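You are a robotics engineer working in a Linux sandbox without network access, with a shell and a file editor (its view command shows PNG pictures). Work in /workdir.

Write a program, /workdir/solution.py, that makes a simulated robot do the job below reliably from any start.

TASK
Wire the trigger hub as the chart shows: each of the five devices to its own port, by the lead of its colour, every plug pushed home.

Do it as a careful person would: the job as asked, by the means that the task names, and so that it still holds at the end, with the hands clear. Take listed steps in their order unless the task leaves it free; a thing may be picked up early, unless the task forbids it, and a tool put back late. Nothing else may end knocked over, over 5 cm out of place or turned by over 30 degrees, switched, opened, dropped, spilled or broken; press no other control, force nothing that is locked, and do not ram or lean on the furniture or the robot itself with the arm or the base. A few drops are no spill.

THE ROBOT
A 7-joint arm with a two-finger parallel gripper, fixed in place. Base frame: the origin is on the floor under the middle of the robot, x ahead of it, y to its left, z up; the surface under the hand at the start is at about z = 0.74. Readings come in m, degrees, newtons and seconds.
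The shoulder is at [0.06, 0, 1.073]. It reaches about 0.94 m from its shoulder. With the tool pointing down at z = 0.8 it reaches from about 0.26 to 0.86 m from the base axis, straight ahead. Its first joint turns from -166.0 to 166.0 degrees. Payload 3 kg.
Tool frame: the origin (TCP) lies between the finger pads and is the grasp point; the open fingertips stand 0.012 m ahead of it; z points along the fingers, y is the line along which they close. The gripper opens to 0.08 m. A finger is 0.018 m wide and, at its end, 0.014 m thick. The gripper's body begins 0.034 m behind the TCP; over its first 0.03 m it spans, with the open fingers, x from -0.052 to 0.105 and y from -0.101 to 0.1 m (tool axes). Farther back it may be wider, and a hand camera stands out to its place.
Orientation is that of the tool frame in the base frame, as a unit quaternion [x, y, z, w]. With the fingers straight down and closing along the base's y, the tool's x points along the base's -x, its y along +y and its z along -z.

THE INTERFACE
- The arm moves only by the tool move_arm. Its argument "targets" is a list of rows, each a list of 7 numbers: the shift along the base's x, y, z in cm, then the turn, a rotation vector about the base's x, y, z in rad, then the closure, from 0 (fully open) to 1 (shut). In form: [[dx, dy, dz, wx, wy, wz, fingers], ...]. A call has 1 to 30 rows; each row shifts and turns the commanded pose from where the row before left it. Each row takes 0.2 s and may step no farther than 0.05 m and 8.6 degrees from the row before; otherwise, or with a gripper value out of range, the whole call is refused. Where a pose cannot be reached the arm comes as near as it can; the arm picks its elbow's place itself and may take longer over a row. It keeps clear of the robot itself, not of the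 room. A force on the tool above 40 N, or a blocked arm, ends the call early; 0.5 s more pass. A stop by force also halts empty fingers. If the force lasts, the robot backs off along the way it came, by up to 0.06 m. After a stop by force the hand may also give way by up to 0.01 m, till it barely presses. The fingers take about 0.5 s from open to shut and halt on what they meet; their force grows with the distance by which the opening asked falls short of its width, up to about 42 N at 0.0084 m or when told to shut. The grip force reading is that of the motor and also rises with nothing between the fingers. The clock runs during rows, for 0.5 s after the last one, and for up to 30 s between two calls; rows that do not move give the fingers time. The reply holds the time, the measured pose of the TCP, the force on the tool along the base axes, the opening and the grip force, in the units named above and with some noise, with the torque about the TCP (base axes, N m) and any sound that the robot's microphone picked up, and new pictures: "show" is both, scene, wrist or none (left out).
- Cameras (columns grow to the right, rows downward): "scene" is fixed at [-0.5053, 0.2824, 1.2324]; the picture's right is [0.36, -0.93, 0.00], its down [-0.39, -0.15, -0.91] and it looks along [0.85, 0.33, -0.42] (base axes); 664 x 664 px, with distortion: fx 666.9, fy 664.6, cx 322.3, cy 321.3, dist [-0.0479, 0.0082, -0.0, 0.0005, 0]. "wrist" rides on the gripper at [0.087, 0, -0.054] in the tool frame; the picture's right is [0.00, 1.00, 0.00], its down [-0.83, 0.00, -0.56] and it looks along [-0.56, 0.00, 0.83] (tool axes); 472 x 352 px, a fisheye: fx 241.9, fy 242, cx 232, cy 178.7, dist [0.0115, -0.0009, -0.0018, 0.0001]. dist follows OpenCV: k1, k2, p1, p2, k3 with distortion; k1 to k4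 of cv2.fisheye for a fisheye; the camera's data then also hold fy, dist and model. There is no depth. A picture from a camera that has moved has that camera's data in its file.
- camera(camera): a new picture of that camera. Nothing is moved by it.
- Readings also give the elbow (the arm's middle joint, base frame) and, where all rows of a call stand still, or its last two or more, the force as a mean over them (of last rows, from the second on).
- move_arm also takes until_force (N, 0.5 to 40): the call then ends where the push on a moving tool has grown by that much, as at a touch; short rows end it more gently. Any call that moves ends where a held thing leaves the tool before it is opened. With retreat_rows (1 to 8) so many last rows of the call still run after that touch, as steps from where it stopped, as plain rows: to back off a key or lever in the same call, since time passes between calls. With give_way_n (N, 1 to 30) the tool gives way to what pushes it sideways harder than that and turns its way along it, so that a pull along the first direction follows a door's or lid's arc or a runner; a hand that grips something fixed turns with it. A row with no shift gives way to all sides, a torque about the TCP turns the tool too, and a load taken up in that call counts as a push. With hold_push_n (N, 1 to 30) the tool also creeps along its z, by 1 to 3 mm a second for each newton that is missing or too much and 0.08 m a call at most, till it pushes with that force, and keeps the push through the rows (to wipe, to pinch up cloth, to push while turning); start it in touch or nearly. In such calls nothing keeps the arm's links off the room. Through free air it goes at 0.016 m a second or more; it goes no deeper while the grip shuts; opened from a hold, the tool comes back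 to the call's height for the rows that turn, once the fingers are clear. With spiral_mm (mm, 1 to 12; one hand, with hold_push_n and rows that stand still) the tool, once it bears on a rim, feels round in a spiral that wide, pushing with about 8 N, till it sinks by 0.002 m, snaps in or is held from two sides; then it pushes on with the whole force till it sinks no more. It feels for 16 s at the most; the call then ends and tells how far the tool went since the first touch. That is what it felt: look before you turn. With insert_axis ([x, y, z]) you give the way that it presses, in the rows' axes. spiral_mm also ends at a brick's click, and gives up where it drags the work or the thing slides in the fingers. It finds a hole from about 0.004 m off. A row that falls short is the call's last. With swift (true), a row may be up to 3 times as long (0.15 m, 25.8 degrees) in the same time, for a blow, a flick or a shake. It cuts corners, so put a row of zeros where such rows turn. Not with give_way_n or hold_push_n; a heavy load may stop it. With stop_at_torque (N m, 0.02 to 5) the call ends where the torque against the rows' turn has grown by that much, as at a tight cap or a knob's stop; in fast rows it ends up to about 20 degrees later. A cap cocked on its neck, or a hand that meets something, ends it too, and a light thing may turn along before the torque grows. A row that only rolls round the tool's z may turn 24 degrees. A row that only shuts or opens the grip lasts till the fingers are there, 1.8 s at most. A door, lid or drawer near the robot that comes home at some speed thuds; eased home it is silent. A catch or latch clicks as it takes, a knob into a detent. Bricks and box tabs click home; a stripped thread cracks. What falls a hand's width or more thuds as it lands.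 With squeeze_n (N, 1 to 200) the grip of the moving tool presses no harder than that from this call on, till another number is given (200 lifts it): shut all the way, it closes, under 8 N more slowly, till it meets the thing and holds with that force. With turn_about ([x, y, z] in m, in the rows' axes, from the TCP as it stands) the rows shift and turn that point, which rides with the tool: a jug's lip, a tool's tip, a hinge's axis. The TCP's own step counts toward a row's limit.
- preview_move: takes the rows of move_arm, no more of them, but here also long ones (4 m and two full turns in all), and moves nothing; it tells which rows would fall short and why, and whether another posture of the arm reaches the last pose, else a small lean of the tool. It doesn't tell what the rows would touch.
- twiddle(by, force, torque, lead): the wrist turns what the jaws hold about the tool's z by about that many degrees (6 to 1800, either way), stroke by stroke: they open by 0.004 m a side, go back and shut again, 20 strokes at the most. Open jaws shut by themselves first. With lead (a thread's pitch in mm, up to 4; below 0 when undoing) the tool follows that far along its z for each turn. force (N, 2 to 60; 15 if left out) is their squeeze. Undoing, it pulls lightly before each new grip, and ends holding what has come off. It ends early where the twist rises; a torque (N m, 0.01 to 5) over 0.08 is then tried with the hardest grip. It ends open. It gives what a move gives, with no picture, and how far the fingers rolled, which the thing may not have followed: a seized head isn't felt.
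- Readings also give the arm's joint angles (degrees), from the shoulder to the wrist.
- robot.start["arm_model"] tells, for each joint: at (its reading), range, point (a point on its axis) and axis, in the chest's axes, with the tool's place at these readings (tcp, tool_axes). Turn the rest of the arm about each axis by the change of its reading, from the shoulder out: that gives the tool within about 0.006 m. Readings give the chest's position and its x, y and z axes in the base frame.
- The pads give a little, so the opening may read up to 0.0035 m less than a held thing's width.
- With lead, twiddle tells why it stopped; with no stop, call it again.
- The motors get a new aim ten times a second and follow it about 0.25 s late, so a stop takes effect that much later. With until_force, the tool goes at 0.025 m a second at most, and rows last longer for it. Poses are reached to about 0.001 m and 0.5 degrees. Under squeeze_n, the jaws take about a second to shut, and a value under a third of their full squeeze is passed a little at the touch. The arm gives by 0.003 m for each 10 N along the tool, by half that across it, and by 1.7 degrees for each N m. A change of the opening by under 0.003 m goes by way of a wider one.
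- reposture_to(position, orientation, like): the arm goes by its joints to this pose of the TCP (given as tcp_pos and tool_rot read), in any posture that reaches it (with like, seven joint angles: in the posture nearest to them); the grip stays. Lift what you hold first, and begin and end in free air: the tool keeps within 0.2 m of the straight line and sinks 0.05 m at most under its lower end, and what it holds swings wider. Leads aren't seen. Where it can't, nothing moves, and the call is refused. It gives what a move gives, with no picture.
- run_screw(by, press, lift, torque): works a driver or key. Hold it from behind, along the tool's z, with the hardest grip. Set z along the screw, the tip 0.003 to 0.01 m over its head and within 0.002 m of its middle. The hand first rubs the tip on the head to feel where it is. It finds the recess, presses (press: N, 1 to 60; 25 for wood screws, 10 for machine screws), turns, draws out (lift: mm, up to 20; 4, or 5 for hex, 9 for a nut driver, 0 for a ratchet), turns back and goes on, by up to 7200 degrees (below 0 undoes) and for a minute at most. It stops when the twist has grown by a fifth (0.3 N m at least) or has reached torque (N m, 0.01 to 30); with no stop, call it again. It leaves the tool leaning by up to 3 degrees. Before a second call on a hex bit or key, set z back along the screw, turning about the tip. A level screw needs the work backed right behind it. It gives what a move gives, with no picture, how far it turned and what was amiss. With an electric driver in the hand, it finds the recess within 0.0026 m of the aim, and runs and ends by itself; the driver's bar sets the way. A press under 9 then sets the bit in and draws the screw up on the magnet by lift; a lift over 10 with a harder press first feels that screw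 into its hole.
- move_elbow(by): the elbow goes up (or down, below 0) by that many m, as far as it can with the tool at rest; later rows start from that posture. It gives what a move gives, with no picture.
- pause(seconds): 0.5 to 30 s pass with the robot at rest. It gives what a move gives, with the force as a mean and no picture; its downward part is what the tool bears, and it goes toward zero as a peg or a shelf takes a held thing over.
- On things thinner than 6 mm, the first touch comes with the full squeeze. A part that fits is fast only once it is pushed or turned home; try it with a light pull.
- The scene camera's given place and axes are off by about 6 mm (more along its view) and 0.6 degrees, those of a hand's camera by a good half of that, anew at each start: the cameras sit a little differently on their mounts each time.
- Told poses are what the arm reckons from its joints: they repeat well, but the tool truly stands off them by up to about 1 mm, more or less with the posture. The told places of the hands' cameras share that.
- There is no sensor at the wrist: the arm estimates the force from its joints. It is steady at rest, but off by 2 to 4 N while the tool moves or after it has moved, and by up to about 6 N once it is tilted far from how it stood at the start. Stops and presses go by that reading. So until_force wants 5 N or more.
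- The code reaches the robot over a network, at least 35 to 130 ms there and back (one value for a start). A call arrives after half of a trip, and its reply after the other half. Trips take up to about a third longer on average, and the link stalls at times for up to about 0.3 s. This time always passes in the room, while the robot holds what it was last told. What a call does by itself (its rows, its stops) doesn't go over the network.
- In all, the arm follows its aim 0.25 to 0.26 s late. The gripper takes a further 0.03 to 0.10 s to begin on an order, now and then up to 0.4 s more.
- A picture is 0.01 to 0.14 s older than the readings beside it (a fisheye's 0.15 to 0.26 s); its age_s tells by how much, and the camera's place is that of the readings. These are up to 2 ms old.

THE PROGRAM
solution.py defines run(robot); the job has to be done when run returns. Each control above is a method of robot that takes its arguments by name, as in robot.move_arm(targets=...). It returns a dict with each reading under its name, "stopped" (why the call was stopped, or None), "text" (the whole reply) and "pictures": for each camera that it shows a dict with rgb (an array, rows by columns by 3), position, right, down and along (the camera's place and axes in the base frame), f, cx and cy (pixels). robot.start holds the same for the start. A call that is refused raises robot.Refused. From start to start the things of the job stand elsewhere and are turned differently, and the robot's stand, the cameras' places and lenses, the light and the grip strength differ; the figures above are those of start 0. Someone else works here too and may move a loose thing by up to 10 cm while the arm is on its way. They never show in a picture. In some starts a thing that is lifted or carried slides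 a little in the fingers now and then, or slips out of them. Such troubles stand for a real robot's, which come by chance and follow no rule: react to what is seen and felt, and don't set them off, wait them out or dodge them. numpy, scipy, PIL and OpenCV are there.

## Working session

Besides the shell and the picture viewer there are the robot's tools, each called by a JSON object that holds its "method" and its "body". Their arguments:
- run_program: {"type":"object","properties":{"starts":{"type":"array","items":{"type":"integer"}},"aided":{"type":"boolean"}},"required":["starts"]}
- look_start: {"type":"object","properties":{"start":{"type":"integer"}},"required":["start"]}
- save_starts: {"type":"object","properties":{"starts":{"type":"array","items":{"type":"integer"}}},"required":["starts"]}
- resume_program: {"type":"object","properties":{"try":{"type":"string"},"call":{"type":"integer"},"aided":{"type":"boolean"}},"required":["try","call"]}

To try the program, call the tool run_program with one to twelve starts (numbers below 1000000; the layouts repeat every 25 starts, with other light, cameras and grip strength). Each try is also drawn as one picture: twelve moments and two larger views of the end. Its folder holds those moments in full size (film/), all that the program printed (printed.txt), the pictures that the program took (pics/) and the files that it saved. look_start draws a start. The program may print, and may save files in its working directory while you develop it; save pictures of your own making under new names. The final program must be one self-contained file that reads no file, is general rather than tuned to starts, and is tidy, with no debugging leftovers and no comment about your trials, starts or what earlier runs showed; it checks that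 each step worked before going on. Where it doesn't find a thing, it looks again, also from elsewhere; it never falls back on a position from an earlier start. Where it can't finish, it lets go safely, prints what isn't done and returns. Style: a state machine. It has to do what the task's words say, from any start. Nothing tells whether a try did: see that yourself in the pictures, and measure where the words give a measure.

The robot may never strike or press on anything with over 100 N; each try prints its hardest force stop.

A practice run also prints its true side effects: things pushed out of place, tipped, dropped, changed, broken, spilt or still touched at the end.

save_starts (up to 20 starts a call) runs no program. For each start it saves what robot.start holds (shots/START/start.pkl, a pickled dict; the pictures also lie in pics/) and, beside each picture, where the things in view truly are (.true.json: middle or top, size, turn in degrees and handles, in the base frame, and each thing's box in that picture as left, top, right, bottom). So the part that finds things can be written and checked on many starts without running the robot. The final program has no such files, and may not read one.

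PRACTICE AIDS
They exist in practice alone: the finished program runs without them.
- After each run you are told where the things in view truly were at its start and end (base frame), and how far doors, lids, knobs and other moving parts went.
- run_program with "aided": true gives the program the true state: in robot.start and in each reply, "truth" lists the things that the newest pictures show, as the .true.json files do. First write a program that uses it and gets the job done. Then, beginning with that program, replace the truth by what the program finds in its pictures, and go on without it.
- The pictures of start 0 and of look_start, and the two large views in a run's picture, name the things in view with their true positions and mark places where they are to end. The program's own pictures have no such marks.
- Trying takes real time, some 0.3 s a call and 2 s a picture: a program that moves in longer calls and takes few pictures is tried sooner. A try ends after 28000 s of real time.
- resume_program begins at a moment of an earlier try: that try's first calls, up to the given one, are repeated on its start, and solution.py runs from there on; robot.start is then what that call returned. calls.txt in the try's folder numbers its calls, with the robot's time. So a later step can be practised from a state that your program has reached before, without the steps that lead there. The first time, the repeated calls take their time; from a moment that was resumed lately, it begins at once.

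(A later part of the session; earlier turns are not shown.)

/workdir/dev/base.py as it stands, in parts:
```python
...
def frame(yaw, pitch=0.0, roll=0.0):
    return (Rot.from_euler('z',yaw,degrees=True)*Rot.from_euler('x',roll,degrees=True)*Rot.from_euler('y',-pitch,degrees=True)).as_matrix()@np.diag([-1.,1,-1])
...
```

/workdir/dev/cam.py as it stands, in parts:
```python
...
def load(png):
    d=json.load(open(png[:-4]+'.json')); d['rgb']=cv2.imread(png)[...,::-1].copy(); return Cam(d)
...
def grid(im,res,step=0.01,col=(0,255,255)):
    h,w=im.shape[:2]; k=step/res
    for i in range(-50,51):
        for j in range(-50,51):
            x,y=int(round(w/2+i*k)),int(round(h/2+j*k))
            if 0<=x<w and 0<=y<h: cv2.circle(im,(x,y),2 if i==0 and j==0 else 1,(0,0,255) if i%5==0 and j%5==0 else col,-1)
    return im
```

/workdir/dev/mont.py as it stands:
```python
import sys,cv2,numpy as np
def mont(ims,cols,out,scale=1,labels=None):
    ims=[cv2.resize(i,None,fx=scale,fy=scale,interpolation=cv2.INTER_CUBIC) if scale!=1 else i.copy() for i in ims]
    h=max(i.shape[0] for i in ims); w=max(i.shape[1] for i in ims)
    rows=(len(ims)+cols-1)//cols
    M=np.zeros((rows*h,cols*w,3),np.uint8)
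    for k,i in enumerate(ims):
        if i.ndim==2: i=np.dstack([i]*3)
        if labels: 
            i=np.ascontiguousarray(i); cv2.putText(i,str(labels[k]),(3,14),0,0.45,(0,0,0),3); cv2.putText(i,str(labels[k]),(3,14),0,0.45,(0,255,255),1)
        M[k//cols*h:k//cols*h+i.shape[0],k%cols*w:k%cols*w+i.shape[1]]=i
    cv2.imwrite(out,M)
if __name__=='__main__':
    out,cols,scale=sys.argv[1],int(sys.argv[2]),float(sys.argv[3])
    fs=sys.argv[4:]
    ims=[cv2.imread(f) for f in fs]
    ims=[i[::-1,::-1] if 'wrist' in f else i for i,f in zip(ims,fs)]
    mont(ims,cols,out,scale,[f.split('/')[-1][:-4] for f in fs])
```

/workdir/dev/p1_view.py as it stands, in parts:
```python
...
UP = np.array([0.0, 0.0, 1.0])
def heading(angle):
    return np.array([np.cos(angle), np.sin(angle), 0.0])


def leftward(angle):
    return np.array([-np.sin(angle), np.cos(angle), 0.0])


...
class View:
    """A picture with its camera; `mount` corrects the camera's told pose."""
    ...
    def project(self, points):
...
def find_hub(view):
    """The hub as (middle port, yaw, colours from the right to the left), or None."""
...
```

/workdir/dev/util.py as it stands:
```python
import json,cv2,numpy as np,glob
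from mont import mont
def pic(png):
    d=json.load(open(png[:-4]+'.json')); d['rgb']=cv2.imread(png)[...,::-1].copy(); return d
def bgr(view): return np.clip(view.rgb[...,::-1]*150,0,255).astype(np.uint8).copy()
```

{"method": "run_program", "body": {"starts": [1], "aided": true}}

```text
start 1: the program ran to its end; ended at 76 s after 48 calls; force stops 0; side effects: none; picture: runs/005_start1/film.png
truly, at the start (base frame, m): blue lead middle [0.61, -0.072, 0.743]; blue plug middle [0.617, 0.143, 0.746], turned -2.0 degrees; blue plug middle [0.6, -0.287, 0.746], turned 178.0 degrees; red lead middle [0.506, -0.038, 0.743]; red plug middle [0.49, 0.175, 0.746], turned 4.0 degrees; red plug middle [0.522, -0.251, 0.746], turned -176.0 degrees; yellow lead middle [0.644, -0.196, 0.743]; yellow plug middle [0.647, -0.412, 0.746], turned -179.0 degrees; yellow plug middle [0.641, 0.02, 0.746], turned 1.0 degrees; green lead middle [0.458, -0.19, 0.743]; green plug middle [0.488, -0.402, 0.746], turned -172.0 degrees; green plug middle [0.429, 0.022, 0.746], turned 8.0 degrees; purple lead middle [0.555, -0.211, 0.743]; purple plug middle [0.572, -0.423, 0.746], turned -175.0 degrees; purple plug middle [0.536, 0.002, 0.746], turned 5.0 degrees
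truly, at the end (base frame, m): blue lead middle [0.61, -0.072, 0.743]; blue plug middle [0.617, 0.143, 0.746], turned -2.0 degrees; blue plug middle [0.6, -0.287, 0.746], turned 178.0 degrees; red lead middle [0.506, -0.038, 0.743]; red plug middle [0.49, 0.175, 0.746], turned 4.0 degrees; red plug middle [0.522, -0.251, 0.747], turned -176.0 degrees; yellow lead middle [0.644, -0.196, 0.743]; yellow plug middle [0.647, -0.412, 0.746], turned -179.0 degrees; yellow plug middle [0.641, 0.02, 0.746], turned 1.0 degrees; green lead middle [0.557, -0.305, 0.756]; green plug middle [0.665, -0.38, 0.771], turned -90.0 degrees; green plug middle [0.666, -0.219, 0.771], turned -91.0 degrees; purple lead middle [0.555, -0.211, 0.743]; purple plug middle [0.572, -0.423, 0.746], turned -175.0 degrees; purple plug middle [0.536, 0.002, 0.746], turned 5.0 degrees; wiring chart middle [0.87, -0.188, 0.873], turned -89.0 degrees
go pre [ 0.6311 -0.219   0.7791] err [ 0.1 -0.7  0.1] [ 0.  -0.1 -0.1] None [-0.4, 1.7, 1.2] 0.0116 34.7 53.9 []
[([0.665, -0.38, 0.771], -90.0, 93, [0.763, 0.779]), ([0.638, -0.219, 0.77], -90.0, 90, [0.762, 0.778])]
go near [ 0.648  -0.2191  0.7793] err [ 0.  -0.8  0.3] [ 0.  -0.1 -0.1] None [-0.2, 2.0, 0.8] 0.0116 34.8 55.2 []
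go in-1 [ 0.65   -0.2194  0.779 ] err [ 0.  -1.1  0. ] [ 0.  -0.1 -0.1] None [-0.1, 0.9, 1.3] 0.0116 35.1 56.8 []
     ['mean force: [-0.26, 1.47, 1.32]']
go in1 [ 0.6517 -0.2188  0.7801] err [-0.3 -0.5  1.1] [ 0.  -0.2  0. ] None [-3.0, 3.0, 3.2] 0.0116 35.3 58.4 []
     ['mean force: [-3.03, 1.56, 2.33]']
go in3 [ 0.6533 -0.2187  0.7799] err [-0.7 -0.4  0.9] [ 0.  -0.2 -0.1] None [-6.0, 2.2, 4.6] 0.0116 34.5 59.9 []
     ['mean force: [-6.08, 2.27, 4.33]']
go in5 [ 0.6539 -0.2189  0.78  ] err [-2.1 -0.6  1. ] [ 0.1 -0.1 -0.1] None [-7.6, 2.6, 4.4] 0.0116 34.4 61.5 []
     ['mean force: [-7.69, 2.58, 4.66]']
go in7 [ 0.6549 -0.2188  0.78  ] err [-3.1 -0.5  1. ] [ 0.1 -0.1  0. ] None [-10.6, 3.8, 5.7] 0.0116 35.1 63.0 []
     ['mean force: [-10.65, 3.62, 5.89]']
go in9 [ 0.658  -0.2189  0.7804] err [-2.  -0.6  1.4] [ 0.1 -0.1  0. ] None [-9.1, 3.8, 5.3] 0.0116 34.8 64.6 ['heard: snap']
     ['mean force: [-9.24, 3.75, 5.24]', 'heard: snap']
go in11 [ 0.6591 -0.2188  0.7805] err [-2.9 -0.5  1.5] [0.1 0.  0. ] None [-11.0, 4.9, 5.9] 0.0116 34.7 66.1 []
     ['mean force: [-11.0, 4.98, 5.9]']
go in13 [ 0.6592 -0.2188  0.7806] err [-4.8 -0.5  1.6] [ 0.1  0.2 -0.1] None [-17.0, 4.8, 6.7] 0.0116 35.0 67.7 []
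     ['mean force: [-17.07, 4.9, 6.69]']
go in15 [ 0.6593 -0.2188  0.7807] err [-6.7 -0.5  1.7] [0.1 0.4 0. ] None [-23.4, 6.2, 8.6] 0.0116 35.2 69.2 []
     ['mean force: [-23.37, 5.98, 8.35]']
go  [ 0.6593 -0.2188  0.7807] err [-6.7 -0.5  1.7] [0.1 0.4 0. ] None [-23.4, 6.0, 8.4] 0.0116 35.1 70.2 []
[([0.665, -0.38, 0.771], -90.0, 93, [0.763, 0.779]), ([0.666, -0.219, 0.771], -91.0, 92, [0.762, 0.78])]
go  [ 0.6593 -0.2188  0.7807] err [-4.7 -0.5  1.7] [0.1 0.3 0. ] None [-18.5, 6.3, 7.3] 0.0116 34.8 71.4 []
go  [ 0.6592 -0.2188  0.7807] err [-4.8 -0.5  1.7] [0.1 0.4 0. ] None [-0.1, 1.8, 0.9] 0.0224 0.0 73.0 []
go  [ 0.65   -0.2187  0.8191] err [ 1.  -0.4  0.1] [-0.1 -0.2  0.1] None [0.2, 0.8, 0.9] 0.0224 0.0 74.1 []
[([0.665, -0.38, 0.771], -90.0, 93, [0.763, 0.779]), ([0.666, -0.219, 0.771], -91.0, 92, [0.762, 0.78])]
go  [ 0.5611 -0.219   0.9503] err [ 1.1 -0.7  0.3] [ 0.2 -0.1 -0. ] None [-0.8, -1.2, -1.0] 0.0224 0.1 76.1 []
```

```bash
cd /workdir; cat runs/005*/printed.txt | cut -c1-220 | sed 's/^go //' | head -70; ls runs/005*/pics | grep png | tr '\n' ' '
```

```text
 [0.4007 0.0915 1.0686] err [0.  0.  0.1] [0. 0. 0.] None [0.0, 0.2, 0.3] 0.0801 0.0 0.8 []
 [ 0.4873 -0.3965  0.8596] err [ 0.1 -0.4 -0.4] [-0.1  0.1 -0.3] None [0.2, 0.8, -0.1] 0.0253 0.1 4.3 []
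 [ 0.4875 -0.3956  0.7844] err [ 0.3  0.5 -0.6] [-0.3 -0.  -0.1] None [0.6, 1.2, -0.2] 0.0253 0.1 5.4 []
 [ 0.4874 -0.3959  0.76  ] err [0.2 0.2 0. ] [-0.3 -0.  -0.1] None [-0.8, -0.1, -1.0] 0.0253 0.0 6.4 []
 [ 0.4876 -0.3956  0.7553] err [ 0.4  0.5 -0.2] [-0.3 -0.  -0.1] None [-0.5, 0.7, -0.5] 0.0253 0.0 8.2 []
grip [ 0.4876 -0.3956  0.7552] err [ 0.4  0.5 -0.3] [-0.3  0.  -0. ] None [-0.5, 0.4, -0.4] 0.0117 34.7 9.7 []
[([0.488, -0.402, 0.747], -172.0, 90, [0.74, 0.754]), ([0.429, 0.022, 0.746], 8.0, 90, [0.739, 0.754])]
lift [ 0.4874 -0.3955  0.7994] err [ 0.2  0.6 -0.6] [-0.3  0.  -0. ] None [0.1, 0.6, -0.7] 0.0117 35.5 11.1 []
[([0.487, -0.402, 0.791], -172.0, 90, [0.784, 0.798]), ([0.43, 0.016, 0.747], 8.0, 90, [0.739, 0.754])]
 [ 0.5911 -0.3796  0.8102] err [0.1 0.  0.2] [ 0.1 -0.3 -0.3] None [-0.2, 2.0, 1.7] 0.0119 35.4 13.9 []
pre [ 0.6304 -0.3796  0.7789] err [-0.6  0.  -0.1] [ 0.1  0.  -0.1] None [-0.6, 1.5, 0.7] 0.0119 35.1 15.4 []
[([0.635, -0.38, 0.771], -90.0, 90, [0.764, 0.778]), ([0.436, -0.048, 0.747], 8.0, 90, [0.738, 0.755])]
near [ 0.6477 -0.3791  0.7786] err [-0.3  0.5 -0.4] [0.1 0.  0. ] None [0.6, 2.4, 1.0] 0.0117 35.2 16.8 []
in-1 [ 0.6502 -0.3794  0.7785] err [ 0.2  0.2 -0.5] [0.1 0.  0. ] None [-0.4, 1.8, 1.6] 0.0117 35.2 18.4 []
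     ['mean force: [-0.56, 2.18, 1.36]']
in1 [ 0.6514 -0.3792  0.7794] err [-0.6  0.4  0.4] [ 0.1 -0.1 -0.1] None [-0.3, 1.4, 2.9] 0.0119 35.2 19.9 []
     ['mean force: [-0.38, 1.66, 2.82]']
in3 [ 0.6541 -0.3791  0.7793] err [0.1 0.5 0.3] [ 0.1 -0.2 -0.1] None [-2.7, 1.1, 4.9] 0.0119 35.1 21.5 []
     ['mean force: [-3.04, 1.35, 4.98]']
in5 [ 0.6547 -0.3793  0.7794] err [-1.3  0.3  0.4] [ 0.1 -0.1  0. ] None [-6.0, 2.0, 4.4] 0.0119 34.6 23.1 []
     ['mean force: [-5.94, 1.94, 4.56]']
in7 [ 0.6558 -0.3795  0.7793] err [-2.2  0.1  0.3] [0.1 0.  0. ] None [-8.4, 2.4, 5.3] 0.0119 34.7 24.6 []
     ['mean force: [-8.65, 2.44, 5.04]']
in9 [ 0.6565 -0.3795  0.7795] err [-3.5  0.1  0.5] [ 0.   0.  -0.1] None [-11.4, 2.3, 5.6] 0.0117 34.9 26.2 []
     ['mean force: [-11.2, 2.23, 5.6]']
in11 [ 0.6594 -0.3794  0.7793] err [-2.6  0.2  0.3] [0.1 0.  0. ] None [-8.9, 3.2, 4.6] 0.0117 35.1 27.7 ['heard: snap']
     ['mean force: [-8.95, 2.99, 4.5]', 'heard: snap']
in13 [ 0.6599 -0.3796  0.7793] err [-4.1  0.   0.3] [ 0.1 -0.4  0.1] None [-13.2, 5.3, 5.6] 0.0117 35.0 29.3 []
     ['mean force: [-13.44, 5.43, 5.31]']
in15 [ 0.6604 -0.3796  0.7791] err [-5.6  0.   0.1] [ 0.1 -0.9  0. ] None [-20.3, 5.4, 4.6] 0.0117 34.9 30.9 []
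     ['mean force: [-19.71, 5.8, 4.73]']
 [ 0.6604 -0.3796  0.7791] err [-5.6  0.   0.1] [ 0.2 -0.9  0. ] None [-20.0, 5.5, 4.2] 0.0117 35.2 31.8 []
[([0.666, -0.38, 0.771], -90.0, 93, [0.763, 0.779]), ([0.437, -0.061, 0.747], 13.0, 90, [0.738, 0.755])]
 [ 0.6604 -0.3796  0.7791] err [-3.6  0.   0.1] [ 0.2 -0.9 -0.1] None [-13.8, 2.5, 3.6] 0.0117 34.8 33.0 []
 [ 0.6604 -0.3796  0.7792] err [-3.6  0.   0.2] [ 0.2 -0.9 -0.1] None [-0.9, 1.1, 1.5] 0.0228 0.2 34.8 []
 [ 0.6492 -0.379   0.8183] err [ 0.2  0.6 -0.7] [-0.2 -0.1 -0. ] None [1.2, 2.3, 1.1] 0.0228 0.2 35.9 []
[([0.665, -0.38, 0.771], -90.0, 93, [0.763, 0.779]), ([0.437, -0.061, 0.747], 13.0, 90, [0.738, 0.755])]
 [ 0.5608 -0.3788  0.9501] err [0.8 0.8 0.1] [ 0.  -0.1  0.1] None [0.0, -0.5, -1.1] 0.0228 0.1 37.9 []
 [ 0.5608 -0.3791  0.95  ] err [0.8 0.5 0. ] [0.  0.  0.1] None [-0.2, -0.2, -0.4] 0.0228 0.0 38.7 []
 [ 0.4391 -0.0666  0.8598] err [ 0.8  0.2 -0.2] [-0.  -0.1  0.1] None [-1.1, 0.5, 1.0] 0.0258 0.1 42.1 []
 [ 0.4389 -0.0669  0.7853] err [ 0.6 -0.1  0.3] [ 0.1 -0.1 -0.1] None [-1.6, 0.5, 1.4] 0.0258 0.1 43.3 []
 [ 0.4389 -0.0669  0.7597] err [ 0.6 -0.1 -0.3] [ 0.2 -0.   0. ] None [-0.2, 0.7, 1.1] 0.0258 0.0 44.3 []
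 [ 0.4389 -0.0671  0.7557] err [ 0.6 -0.3  0.2] [ 0.1 -0.1 -0.1] None [-0.4, 0.1, 1.5] 0.0258 0.1 46.0 []
grip [ 0.4389 -0.0671  0.7557] err [ 0.6 -0.3  0.2] [ 0.1 -0.1 -0.1] None [-0.6, -0.2, 1.5] 0.0116 35.1 47.6 []
[([0.665, -0.38, 0.771], -90.0, 93, [0.763, 0.779]), ([0.437, -0.061, 0.746], 13.0, 90, [0.738, 0.755])]
lift [ 0.4388 -0.0668  0.7994] err [ 0.5  0.  -0.6] [ 0.2 -0.   0. ] None [-0.6, 0.1, 1.0] 0.0116 35.0 49.0 []
[([0.665, -0.38, 0.771], -90.0, 93, [0.763, 0.779]), ([0.437, -0.061, 0.79], 13.0, 90, [0.782, 0.798])]
 [ 0.5915 -0.2197  0.8106] err [ 0.5 -1.4  0.6] [-0.1 -0.2 -0.2] None [-0.7, 1.2, 1.5] 0.0116 35.2 52.3 []
pre [ 0.6311 -0.219   0.7791] err [ 0.1 -0.7  0.1] [ 0.  -0.1 -0.1] None [-0.4, 1.7, 1.2] 0.0116 34.7 53.9 []
[([0.665, -0.38, 0.771], -90.0, 93, [0.763, 0.779]), ([0.638, -0.219, 0.77], -90.0, 90, [0.762, 0.778])]
near [ 0.648  -0.2191  0.7793] err [ 0.  -0.8  0.3] [ 0.  -0.1 -0.1] None [-0.2, 2.0, 0.8] 0.0116 34.8 55.2 []
in-1 [ 0.65   -0.2194  0.779 ] err [ 0.  -1.1  0. ] [ 0.  -0.1 -0.1] None [-0.1, 0.9, 1.3] 0.0116 35.1 56.8 []
     ['mean force: [-0.26, 1.47, 1.32]']
in1 [ 0.6517 -0.2188  0.7801] err [-0.3 -0.5  1.1] [ 0.  -0.2  0. ] None [-3.0, 3.0, 3.2] 0.0116 35.3 58.4 []
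     ['mean force: [-3.03, 1.56, 2.33]']
in3 [ 0.6533 -0.2187  0.7799] err [-0.7 -0.4  0.9] [ 0.  -0.2 -0.1] None [-6.0, 2.2, 4.6] 0.0116 34.5 59.9 []
     ['mean force: [-6.08, 2.27, 4.33]']
in5 [ 0.6539 -0.2189  0.78  ] err [-2.1 -0.6  1. ] [ 0.1 -0.1 -0.1] None [-7.6, 2.6, 4.4] 0.0116 34.4 61.5 []
     ['mean force: [-7.69, 2.58, 4.66]']
in7 [ 0.6549 -0.2188  0.78  ] err [-3.1 -0.5  1. ] [ 0.1 -0.1  0. ] None [-10.6, 3.8, 5.7] 0.0116 35.1 63.0 []
     ['mean force: [-10.65, 3.62, 5.89]']
in9 [ 0.658  -0.2189  0.7804] err [-2.  -0.6  1.4] [ 0.1 -0.1  0. ] None [-9.1, 3.8, 5.3] 0.0116 34.8 64.6 ['heard: snap']
     ['mean force: [-9.24, 3.75, 5.24]', 'heard: snap']
in11 [ 0.6591 -0.2188  0.7805] err [-2.9 -0.5  1.5] [0.1 0.  0. ] None [-11.0, 4.9, 5.9] 0.0116 34.7 66.1 []
     ['mean force: [-11.0, 4.98, 5.9]']
in13 [ 0.6592 -0.2188  0.7806] err [-4.8 -0.5  1.6] [ 0.1  0.2 -0.1] None [-17.0, 4.8, 6.7] 0.0116 35.0 67.7 []
     ['mean force: [-17.07, 4.9, 6.69]']
in15 [ 0.6593 -0.2188  0.7807] err [-6.7 -0.5  1.7] [0.1 0.4 0. ] None [-23.4, 6.2, 8.6] 0.0116 35.2 69.2 []
     ['mean force: [-23.37, 5.98, 8.35]']
 [ 0.6593 -0.2188  0.7807] err [-6.7 -0.5  1.7] [0.1 0.4 0. ] None [-23.4, 6.0, 8.4] 0.0116 35.1 70.2 []
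000_scene.png 000_wrist.png 003_wrist.png 006_wrist.png 007_scene.png 007_wrist.png 008_scene.png 008_wrist.png 010_scene.png 010_wrist.png 011_wrist.png 023_scene.png 023_wrist.png 026_scene.png 026_wrist.png 027_scene.png 027_wrist.png 030_wrist.png 033_wrist.png 034_scene.png 034_wrist.png 035_scene.png 035_wrist.png 037_scene.png 037_wrist.png 038_wrist.png 050_scene.png 050_wrist.png 053_scene.png 053_wrist.png 054_scene.png 054_wrist.png 
```

```bash
cd /workdir; python3 -c "
import cv2,sys,numpy as np
sys.path.insert(0,'dev')
from mont import mont
P='runs/005_start1/pics/'
ims=[cv2.imread(P+f'{n:03d}_wrist.png')[::-1,::-1] for n in (3,6,8,10,11,23,27,53,54)]
ims+=[cv2.resize(cv2.imread(P+f'{n:03d}_scene.png')[210:474,120:474],(472,352)) for n in (10,27,54)]
mont(ims,3,'tmp/a.png',1,[3,6,8,10,11,23,27,53,54,10,27,54])
"
```

```text
(no output)
```

View /workdir/tmp/a.png

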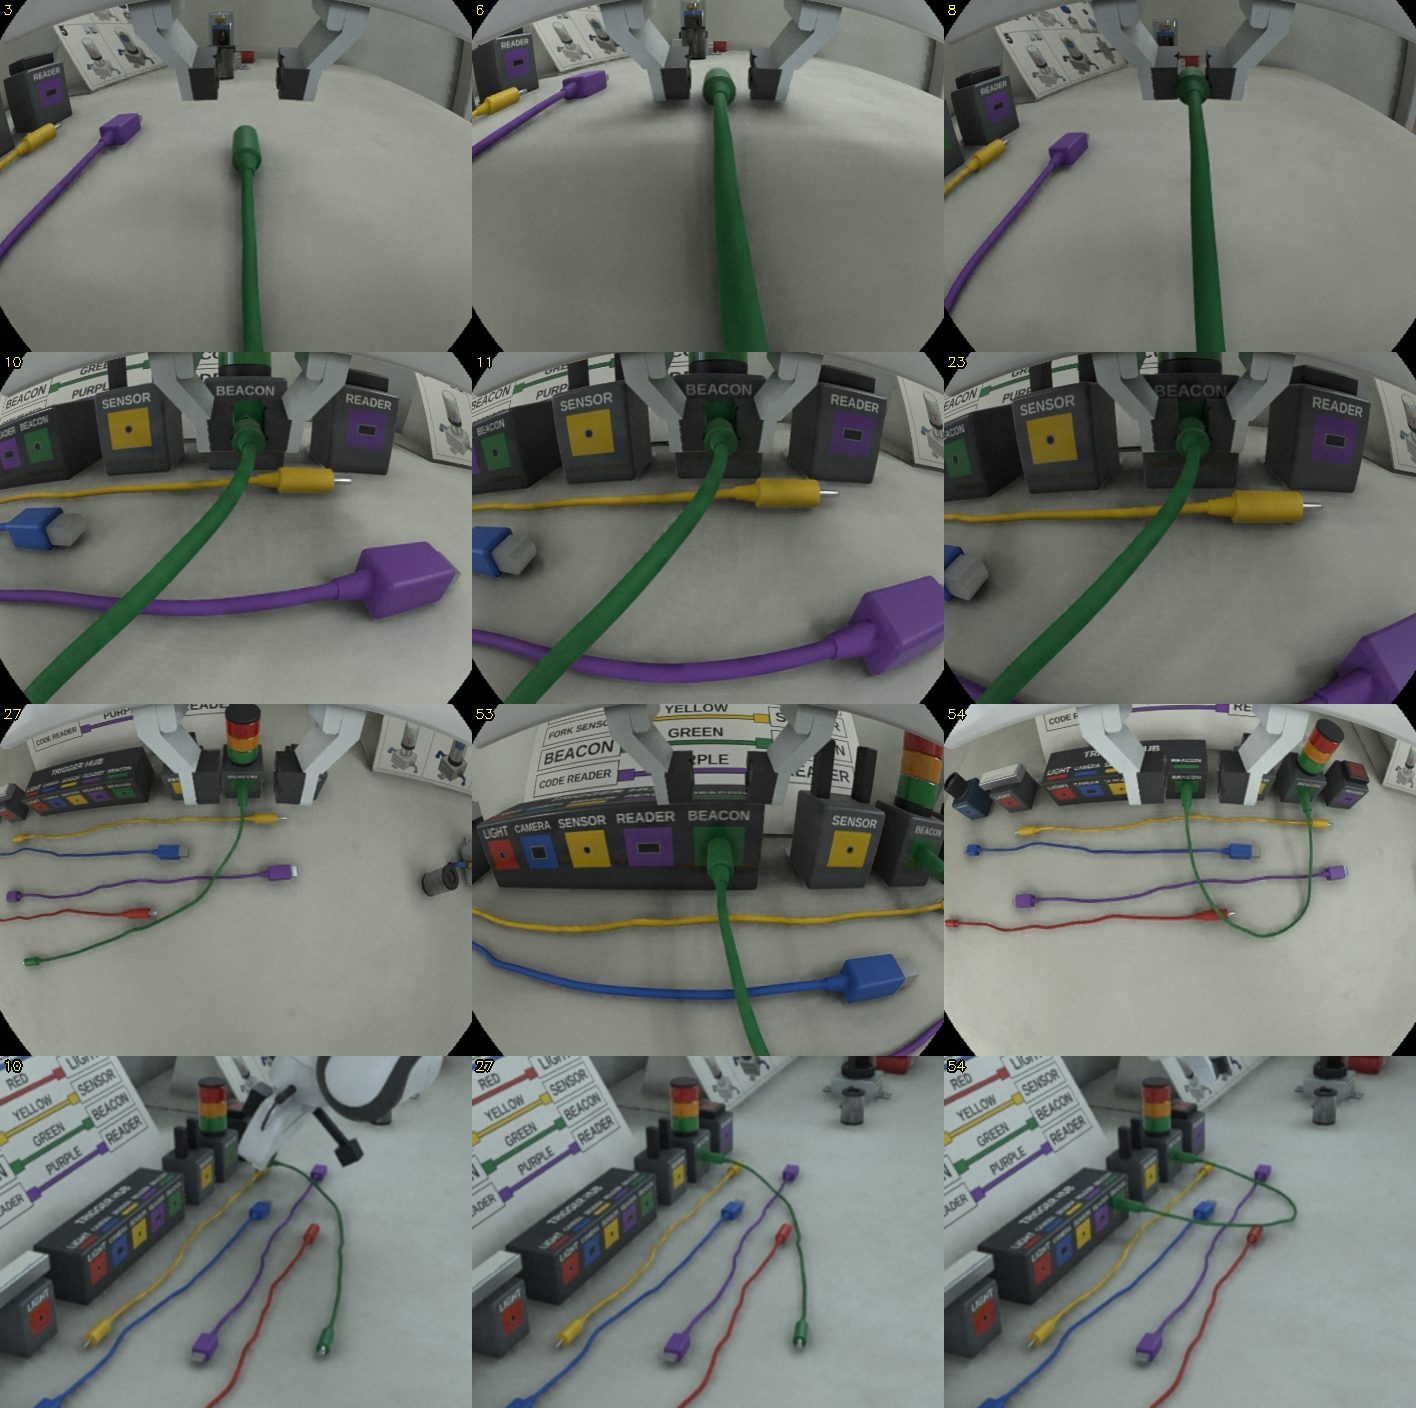

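```bash
cd /workdir/dev; cat > t3.py <<'EOF'
from p1_view import *
from util import *
from cam import grid
def top(v,o,yaw,w,h,res,z):
    u=(np.arange(int(w/res))+.5)*res-w/2; t=(np.arange(int(h/res))+.5)*res-h/2
    G=np.array([o[0],o[1],z])-u[None,:,None]*leftward(yaw)-t[:,None,None]*heading(yaw)
    uv=v.project(G).astype(np.float32)
    return cv2.remap(bgr(v),uv[...,0],uv[...,1],cv2.INTER_CUBIC)
ims=[]
for s in (1,2,0,7):
    v=View(pic(f'../shots/{s}/pics/000_scene.png')); c,yaw,_=find_hub(v)
    im=grid(top(v,c-0.2*heading(yaw),yaw,1.6,0.9,0.0024,0.74),0.0024,0.05); ims.append(im)
mont(ims,2,'../tmp/a.png')
# device heights: front views on planes behind the face
mount=np.array([.004,-.0005,.0035,0,-.002,-.005])
ims=[]
for f,y in (('003_start1/pics/003',0.1),('004_start1/pics/013',-0.38),('003_start1/pics/002',-0.38)):
    v=View(pic('../runs/'+f+'_wrist.png'),mount)
    for x in (0.681,0.691):
        u=(np.arange(440)+.5)*.0005-.11; t=(np.arange(320)+.5)*.0005-.08
        G=np.array([x,y,0.79+0.0])-u[None,:,None]*[0,1,0]-(t[:,None,None])*UP+[0,0,0.0]
        G[...,2]+=0.03
        uv=v.project(G).astype(np.float32)
        ims.append(grid(cv2.remap(bgr(v),uv[...,0],uv[...,1],cv2.INTER_CUBIC),.0005))
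mont([ims[i] for i in (0,2,4,1,3,5)],3,'../tmp/b.png')
a=cv2.imread('../tmp/a.png');b=cv2.imread('../tmp/b.png'); b=np.pad(b,((0,0),(0,a.shape[1]-b.shape[1]),(0,0)))
cv2.imwrite('../tmp/a.png',np.vstack([a,b]))
EOF
python3 t3.py
cat > ik.py <<'EOF'
import pickle,numpy as np
from scipy.spatial.transform import Rotation as Rot
from scipy.optimize import least_squares
from base import frame
m=pickle.load(open('../shots/0/start.pkl','rb'))['arm_model']
at=np.radians(m['at']); rng=np.radians(m['range'])
def fk(q):
    p=np.array(m['tcp']); R=np.array(m['tool_axes']).T
    for i in range(6,-1,-1):
        r=Rot.from_rotvec(np.array(m['axis'][i])*(q[i]-at[i])).as_matrix()
        p=r@(p-m['point'][i])+m['point'][i]; R=r@R
    return p+[0,0,1.073],R
def ik(p,R):
    az=np.arctan2(p[1],p[0]-.06); yaw=np.arctan2(-R[1,0],-R[0,0])
    q0=np.clip([az,.5,0,2,0,.5,(az-yaw+np.pi+.8)%(2*np.pi)-np.pi-.8],rng[:,0]+.01,rng[:,1]-.01)
    def r(q):
        a,b=fk(q); return np.r_[(a-p)*1000,Rot.from_matrix(b@R.T).as_rotvec()*200,q[2]*.05]
    f=least_squares(r,q0,bounds=rng.T); return np.abs(f.fun[:6]).max().round(1),np.degrees(f.x).round(0)
if __name__=='__main__':
    for p,yaw,th in [((.56,.71,.779),90,25),((.60,.71,.779),90,25),((.62,.71,.779),90,25),((.56,.66,.81),90,25),((.66,-.56,.779),0,25),((.66,0,.779),0,25),
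      ((.34,0,.755),90,25),((.34,0,.755),-90,25),((.34,0,.755),0,25),((.40,0,.755),0,25),((.45,0,.755),0,25),((.34,0,.755),45,25),((.34,-.2,.755),90,25),((.34,.2,.755),90,25),((.30,0,.755),90,0),
      ((.0,.39,.755),0,25),((.0,.39,.755),180,25),((.1,.39,.755),180,25),((-.3,.39,.755),180,25),((.6,.6,.755),0,0),((.6,.6,.755),0,25),((.45,.54,.995),90,-15),((-.2,.54,.995),90,-15)]:
        print(p,yaw,th,*ik(np.array(p),frame(yaw,th)))
EOF
python3 ik.py
```

```text
(0.56, 0.71, 0.779) 90 25 4.5 [ 48.  87.  17.  27.   0.  47. -44.]
(0.6, 0.71, 0.779) 90 25 17.8 [ 46.  87.  18.  27.   0.  44. -46.]
(0.62, 0.71, 0.779) 90 25 24.7 [ 45.  87.  18.  27.   0.  43. -47.]
(0.56, 0.66, 0.81) 90 25 0.0 [ 51.  64.   0.  62.  26.  37. -57.]
(0.66, -0.56, 0.779) 0 25 0.0 [-45.  67.   0.  60.  29.  38. -66.]
(0.66, 0, 0.779) 0 25 0.0 [ -0.  36.  -0. 129.  -0. -10.   0.]
(0.34, 0, 0.755) 90 25 0.0 [  -2.   15.    0.  162.   81.   25. -172.]
(0.34, 0, 0.755) -90 25 0.0 [ 80.  35. -43. 166.  47.   5.  82.]
(0.34, 0, 0.755) 0 25 0.0 [ -81.   34.   54.  164. -155.   29.  119.]
(0.4, 0, 0.755) 0 25 0.0 [ -68.   33.   49.  155. -149.   24.  119.]
(0.45, 0, 0.755) 0 25 10.3 [  0.  29.  -0. 162.  -0. -33.   0.]
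(0.34, 0, 0.755) 45 25 0.0 [   0.   15.    0.  162.  129.   23. -173.]
(0.34, -0.2, 0.755) 90 25 0.0 [ -39.   20.    0.  150.   38.   32. -165.]
(0.34, 0.2, 0.755) 90 25 0.0 [  37.   19.    0.  153.  110.   21. -162.]
(0.3, 0, 0.755) 90 0 0.0 [ -20.   19.    0.  161. -114.   -0.    4.]
(0.0, 0.39, 0.755) 0 25 0.0 [155.  32. -43. 149.  -4.  17. 119.]
(0.0, 0.39, 0.755) 180 25 0.0 [  97.   22.    0.  146.   73.   26. -153.]
(0.1, 0.39, 0.755) 180 25 0.0 [  81.   22.    0.  146.   59.   29. -155.]
(-0.3, 0.39, 0.755) 180 25 0.0 [ 135.   32.    0.  127.   83.   17. -125.]
(0.6, 0.6, 0.755) 0 0 3.2 [48. 84. -0. 27.  0. 68. 48.]
(0.6, 0.6, 0.755) 0 25 0.0 [ 50.  68.  -0.  62. -32.  38.  74.]
(0.45, 0.54, 0.995) 90 -15 0.0 [ 56.  33.  -0.  81.  -8.  79. -31.]
(-0.2, 0.54, 0.995) 90 -15 0.0 [114.  21.   0.  99.   6.  74.  21.]
```

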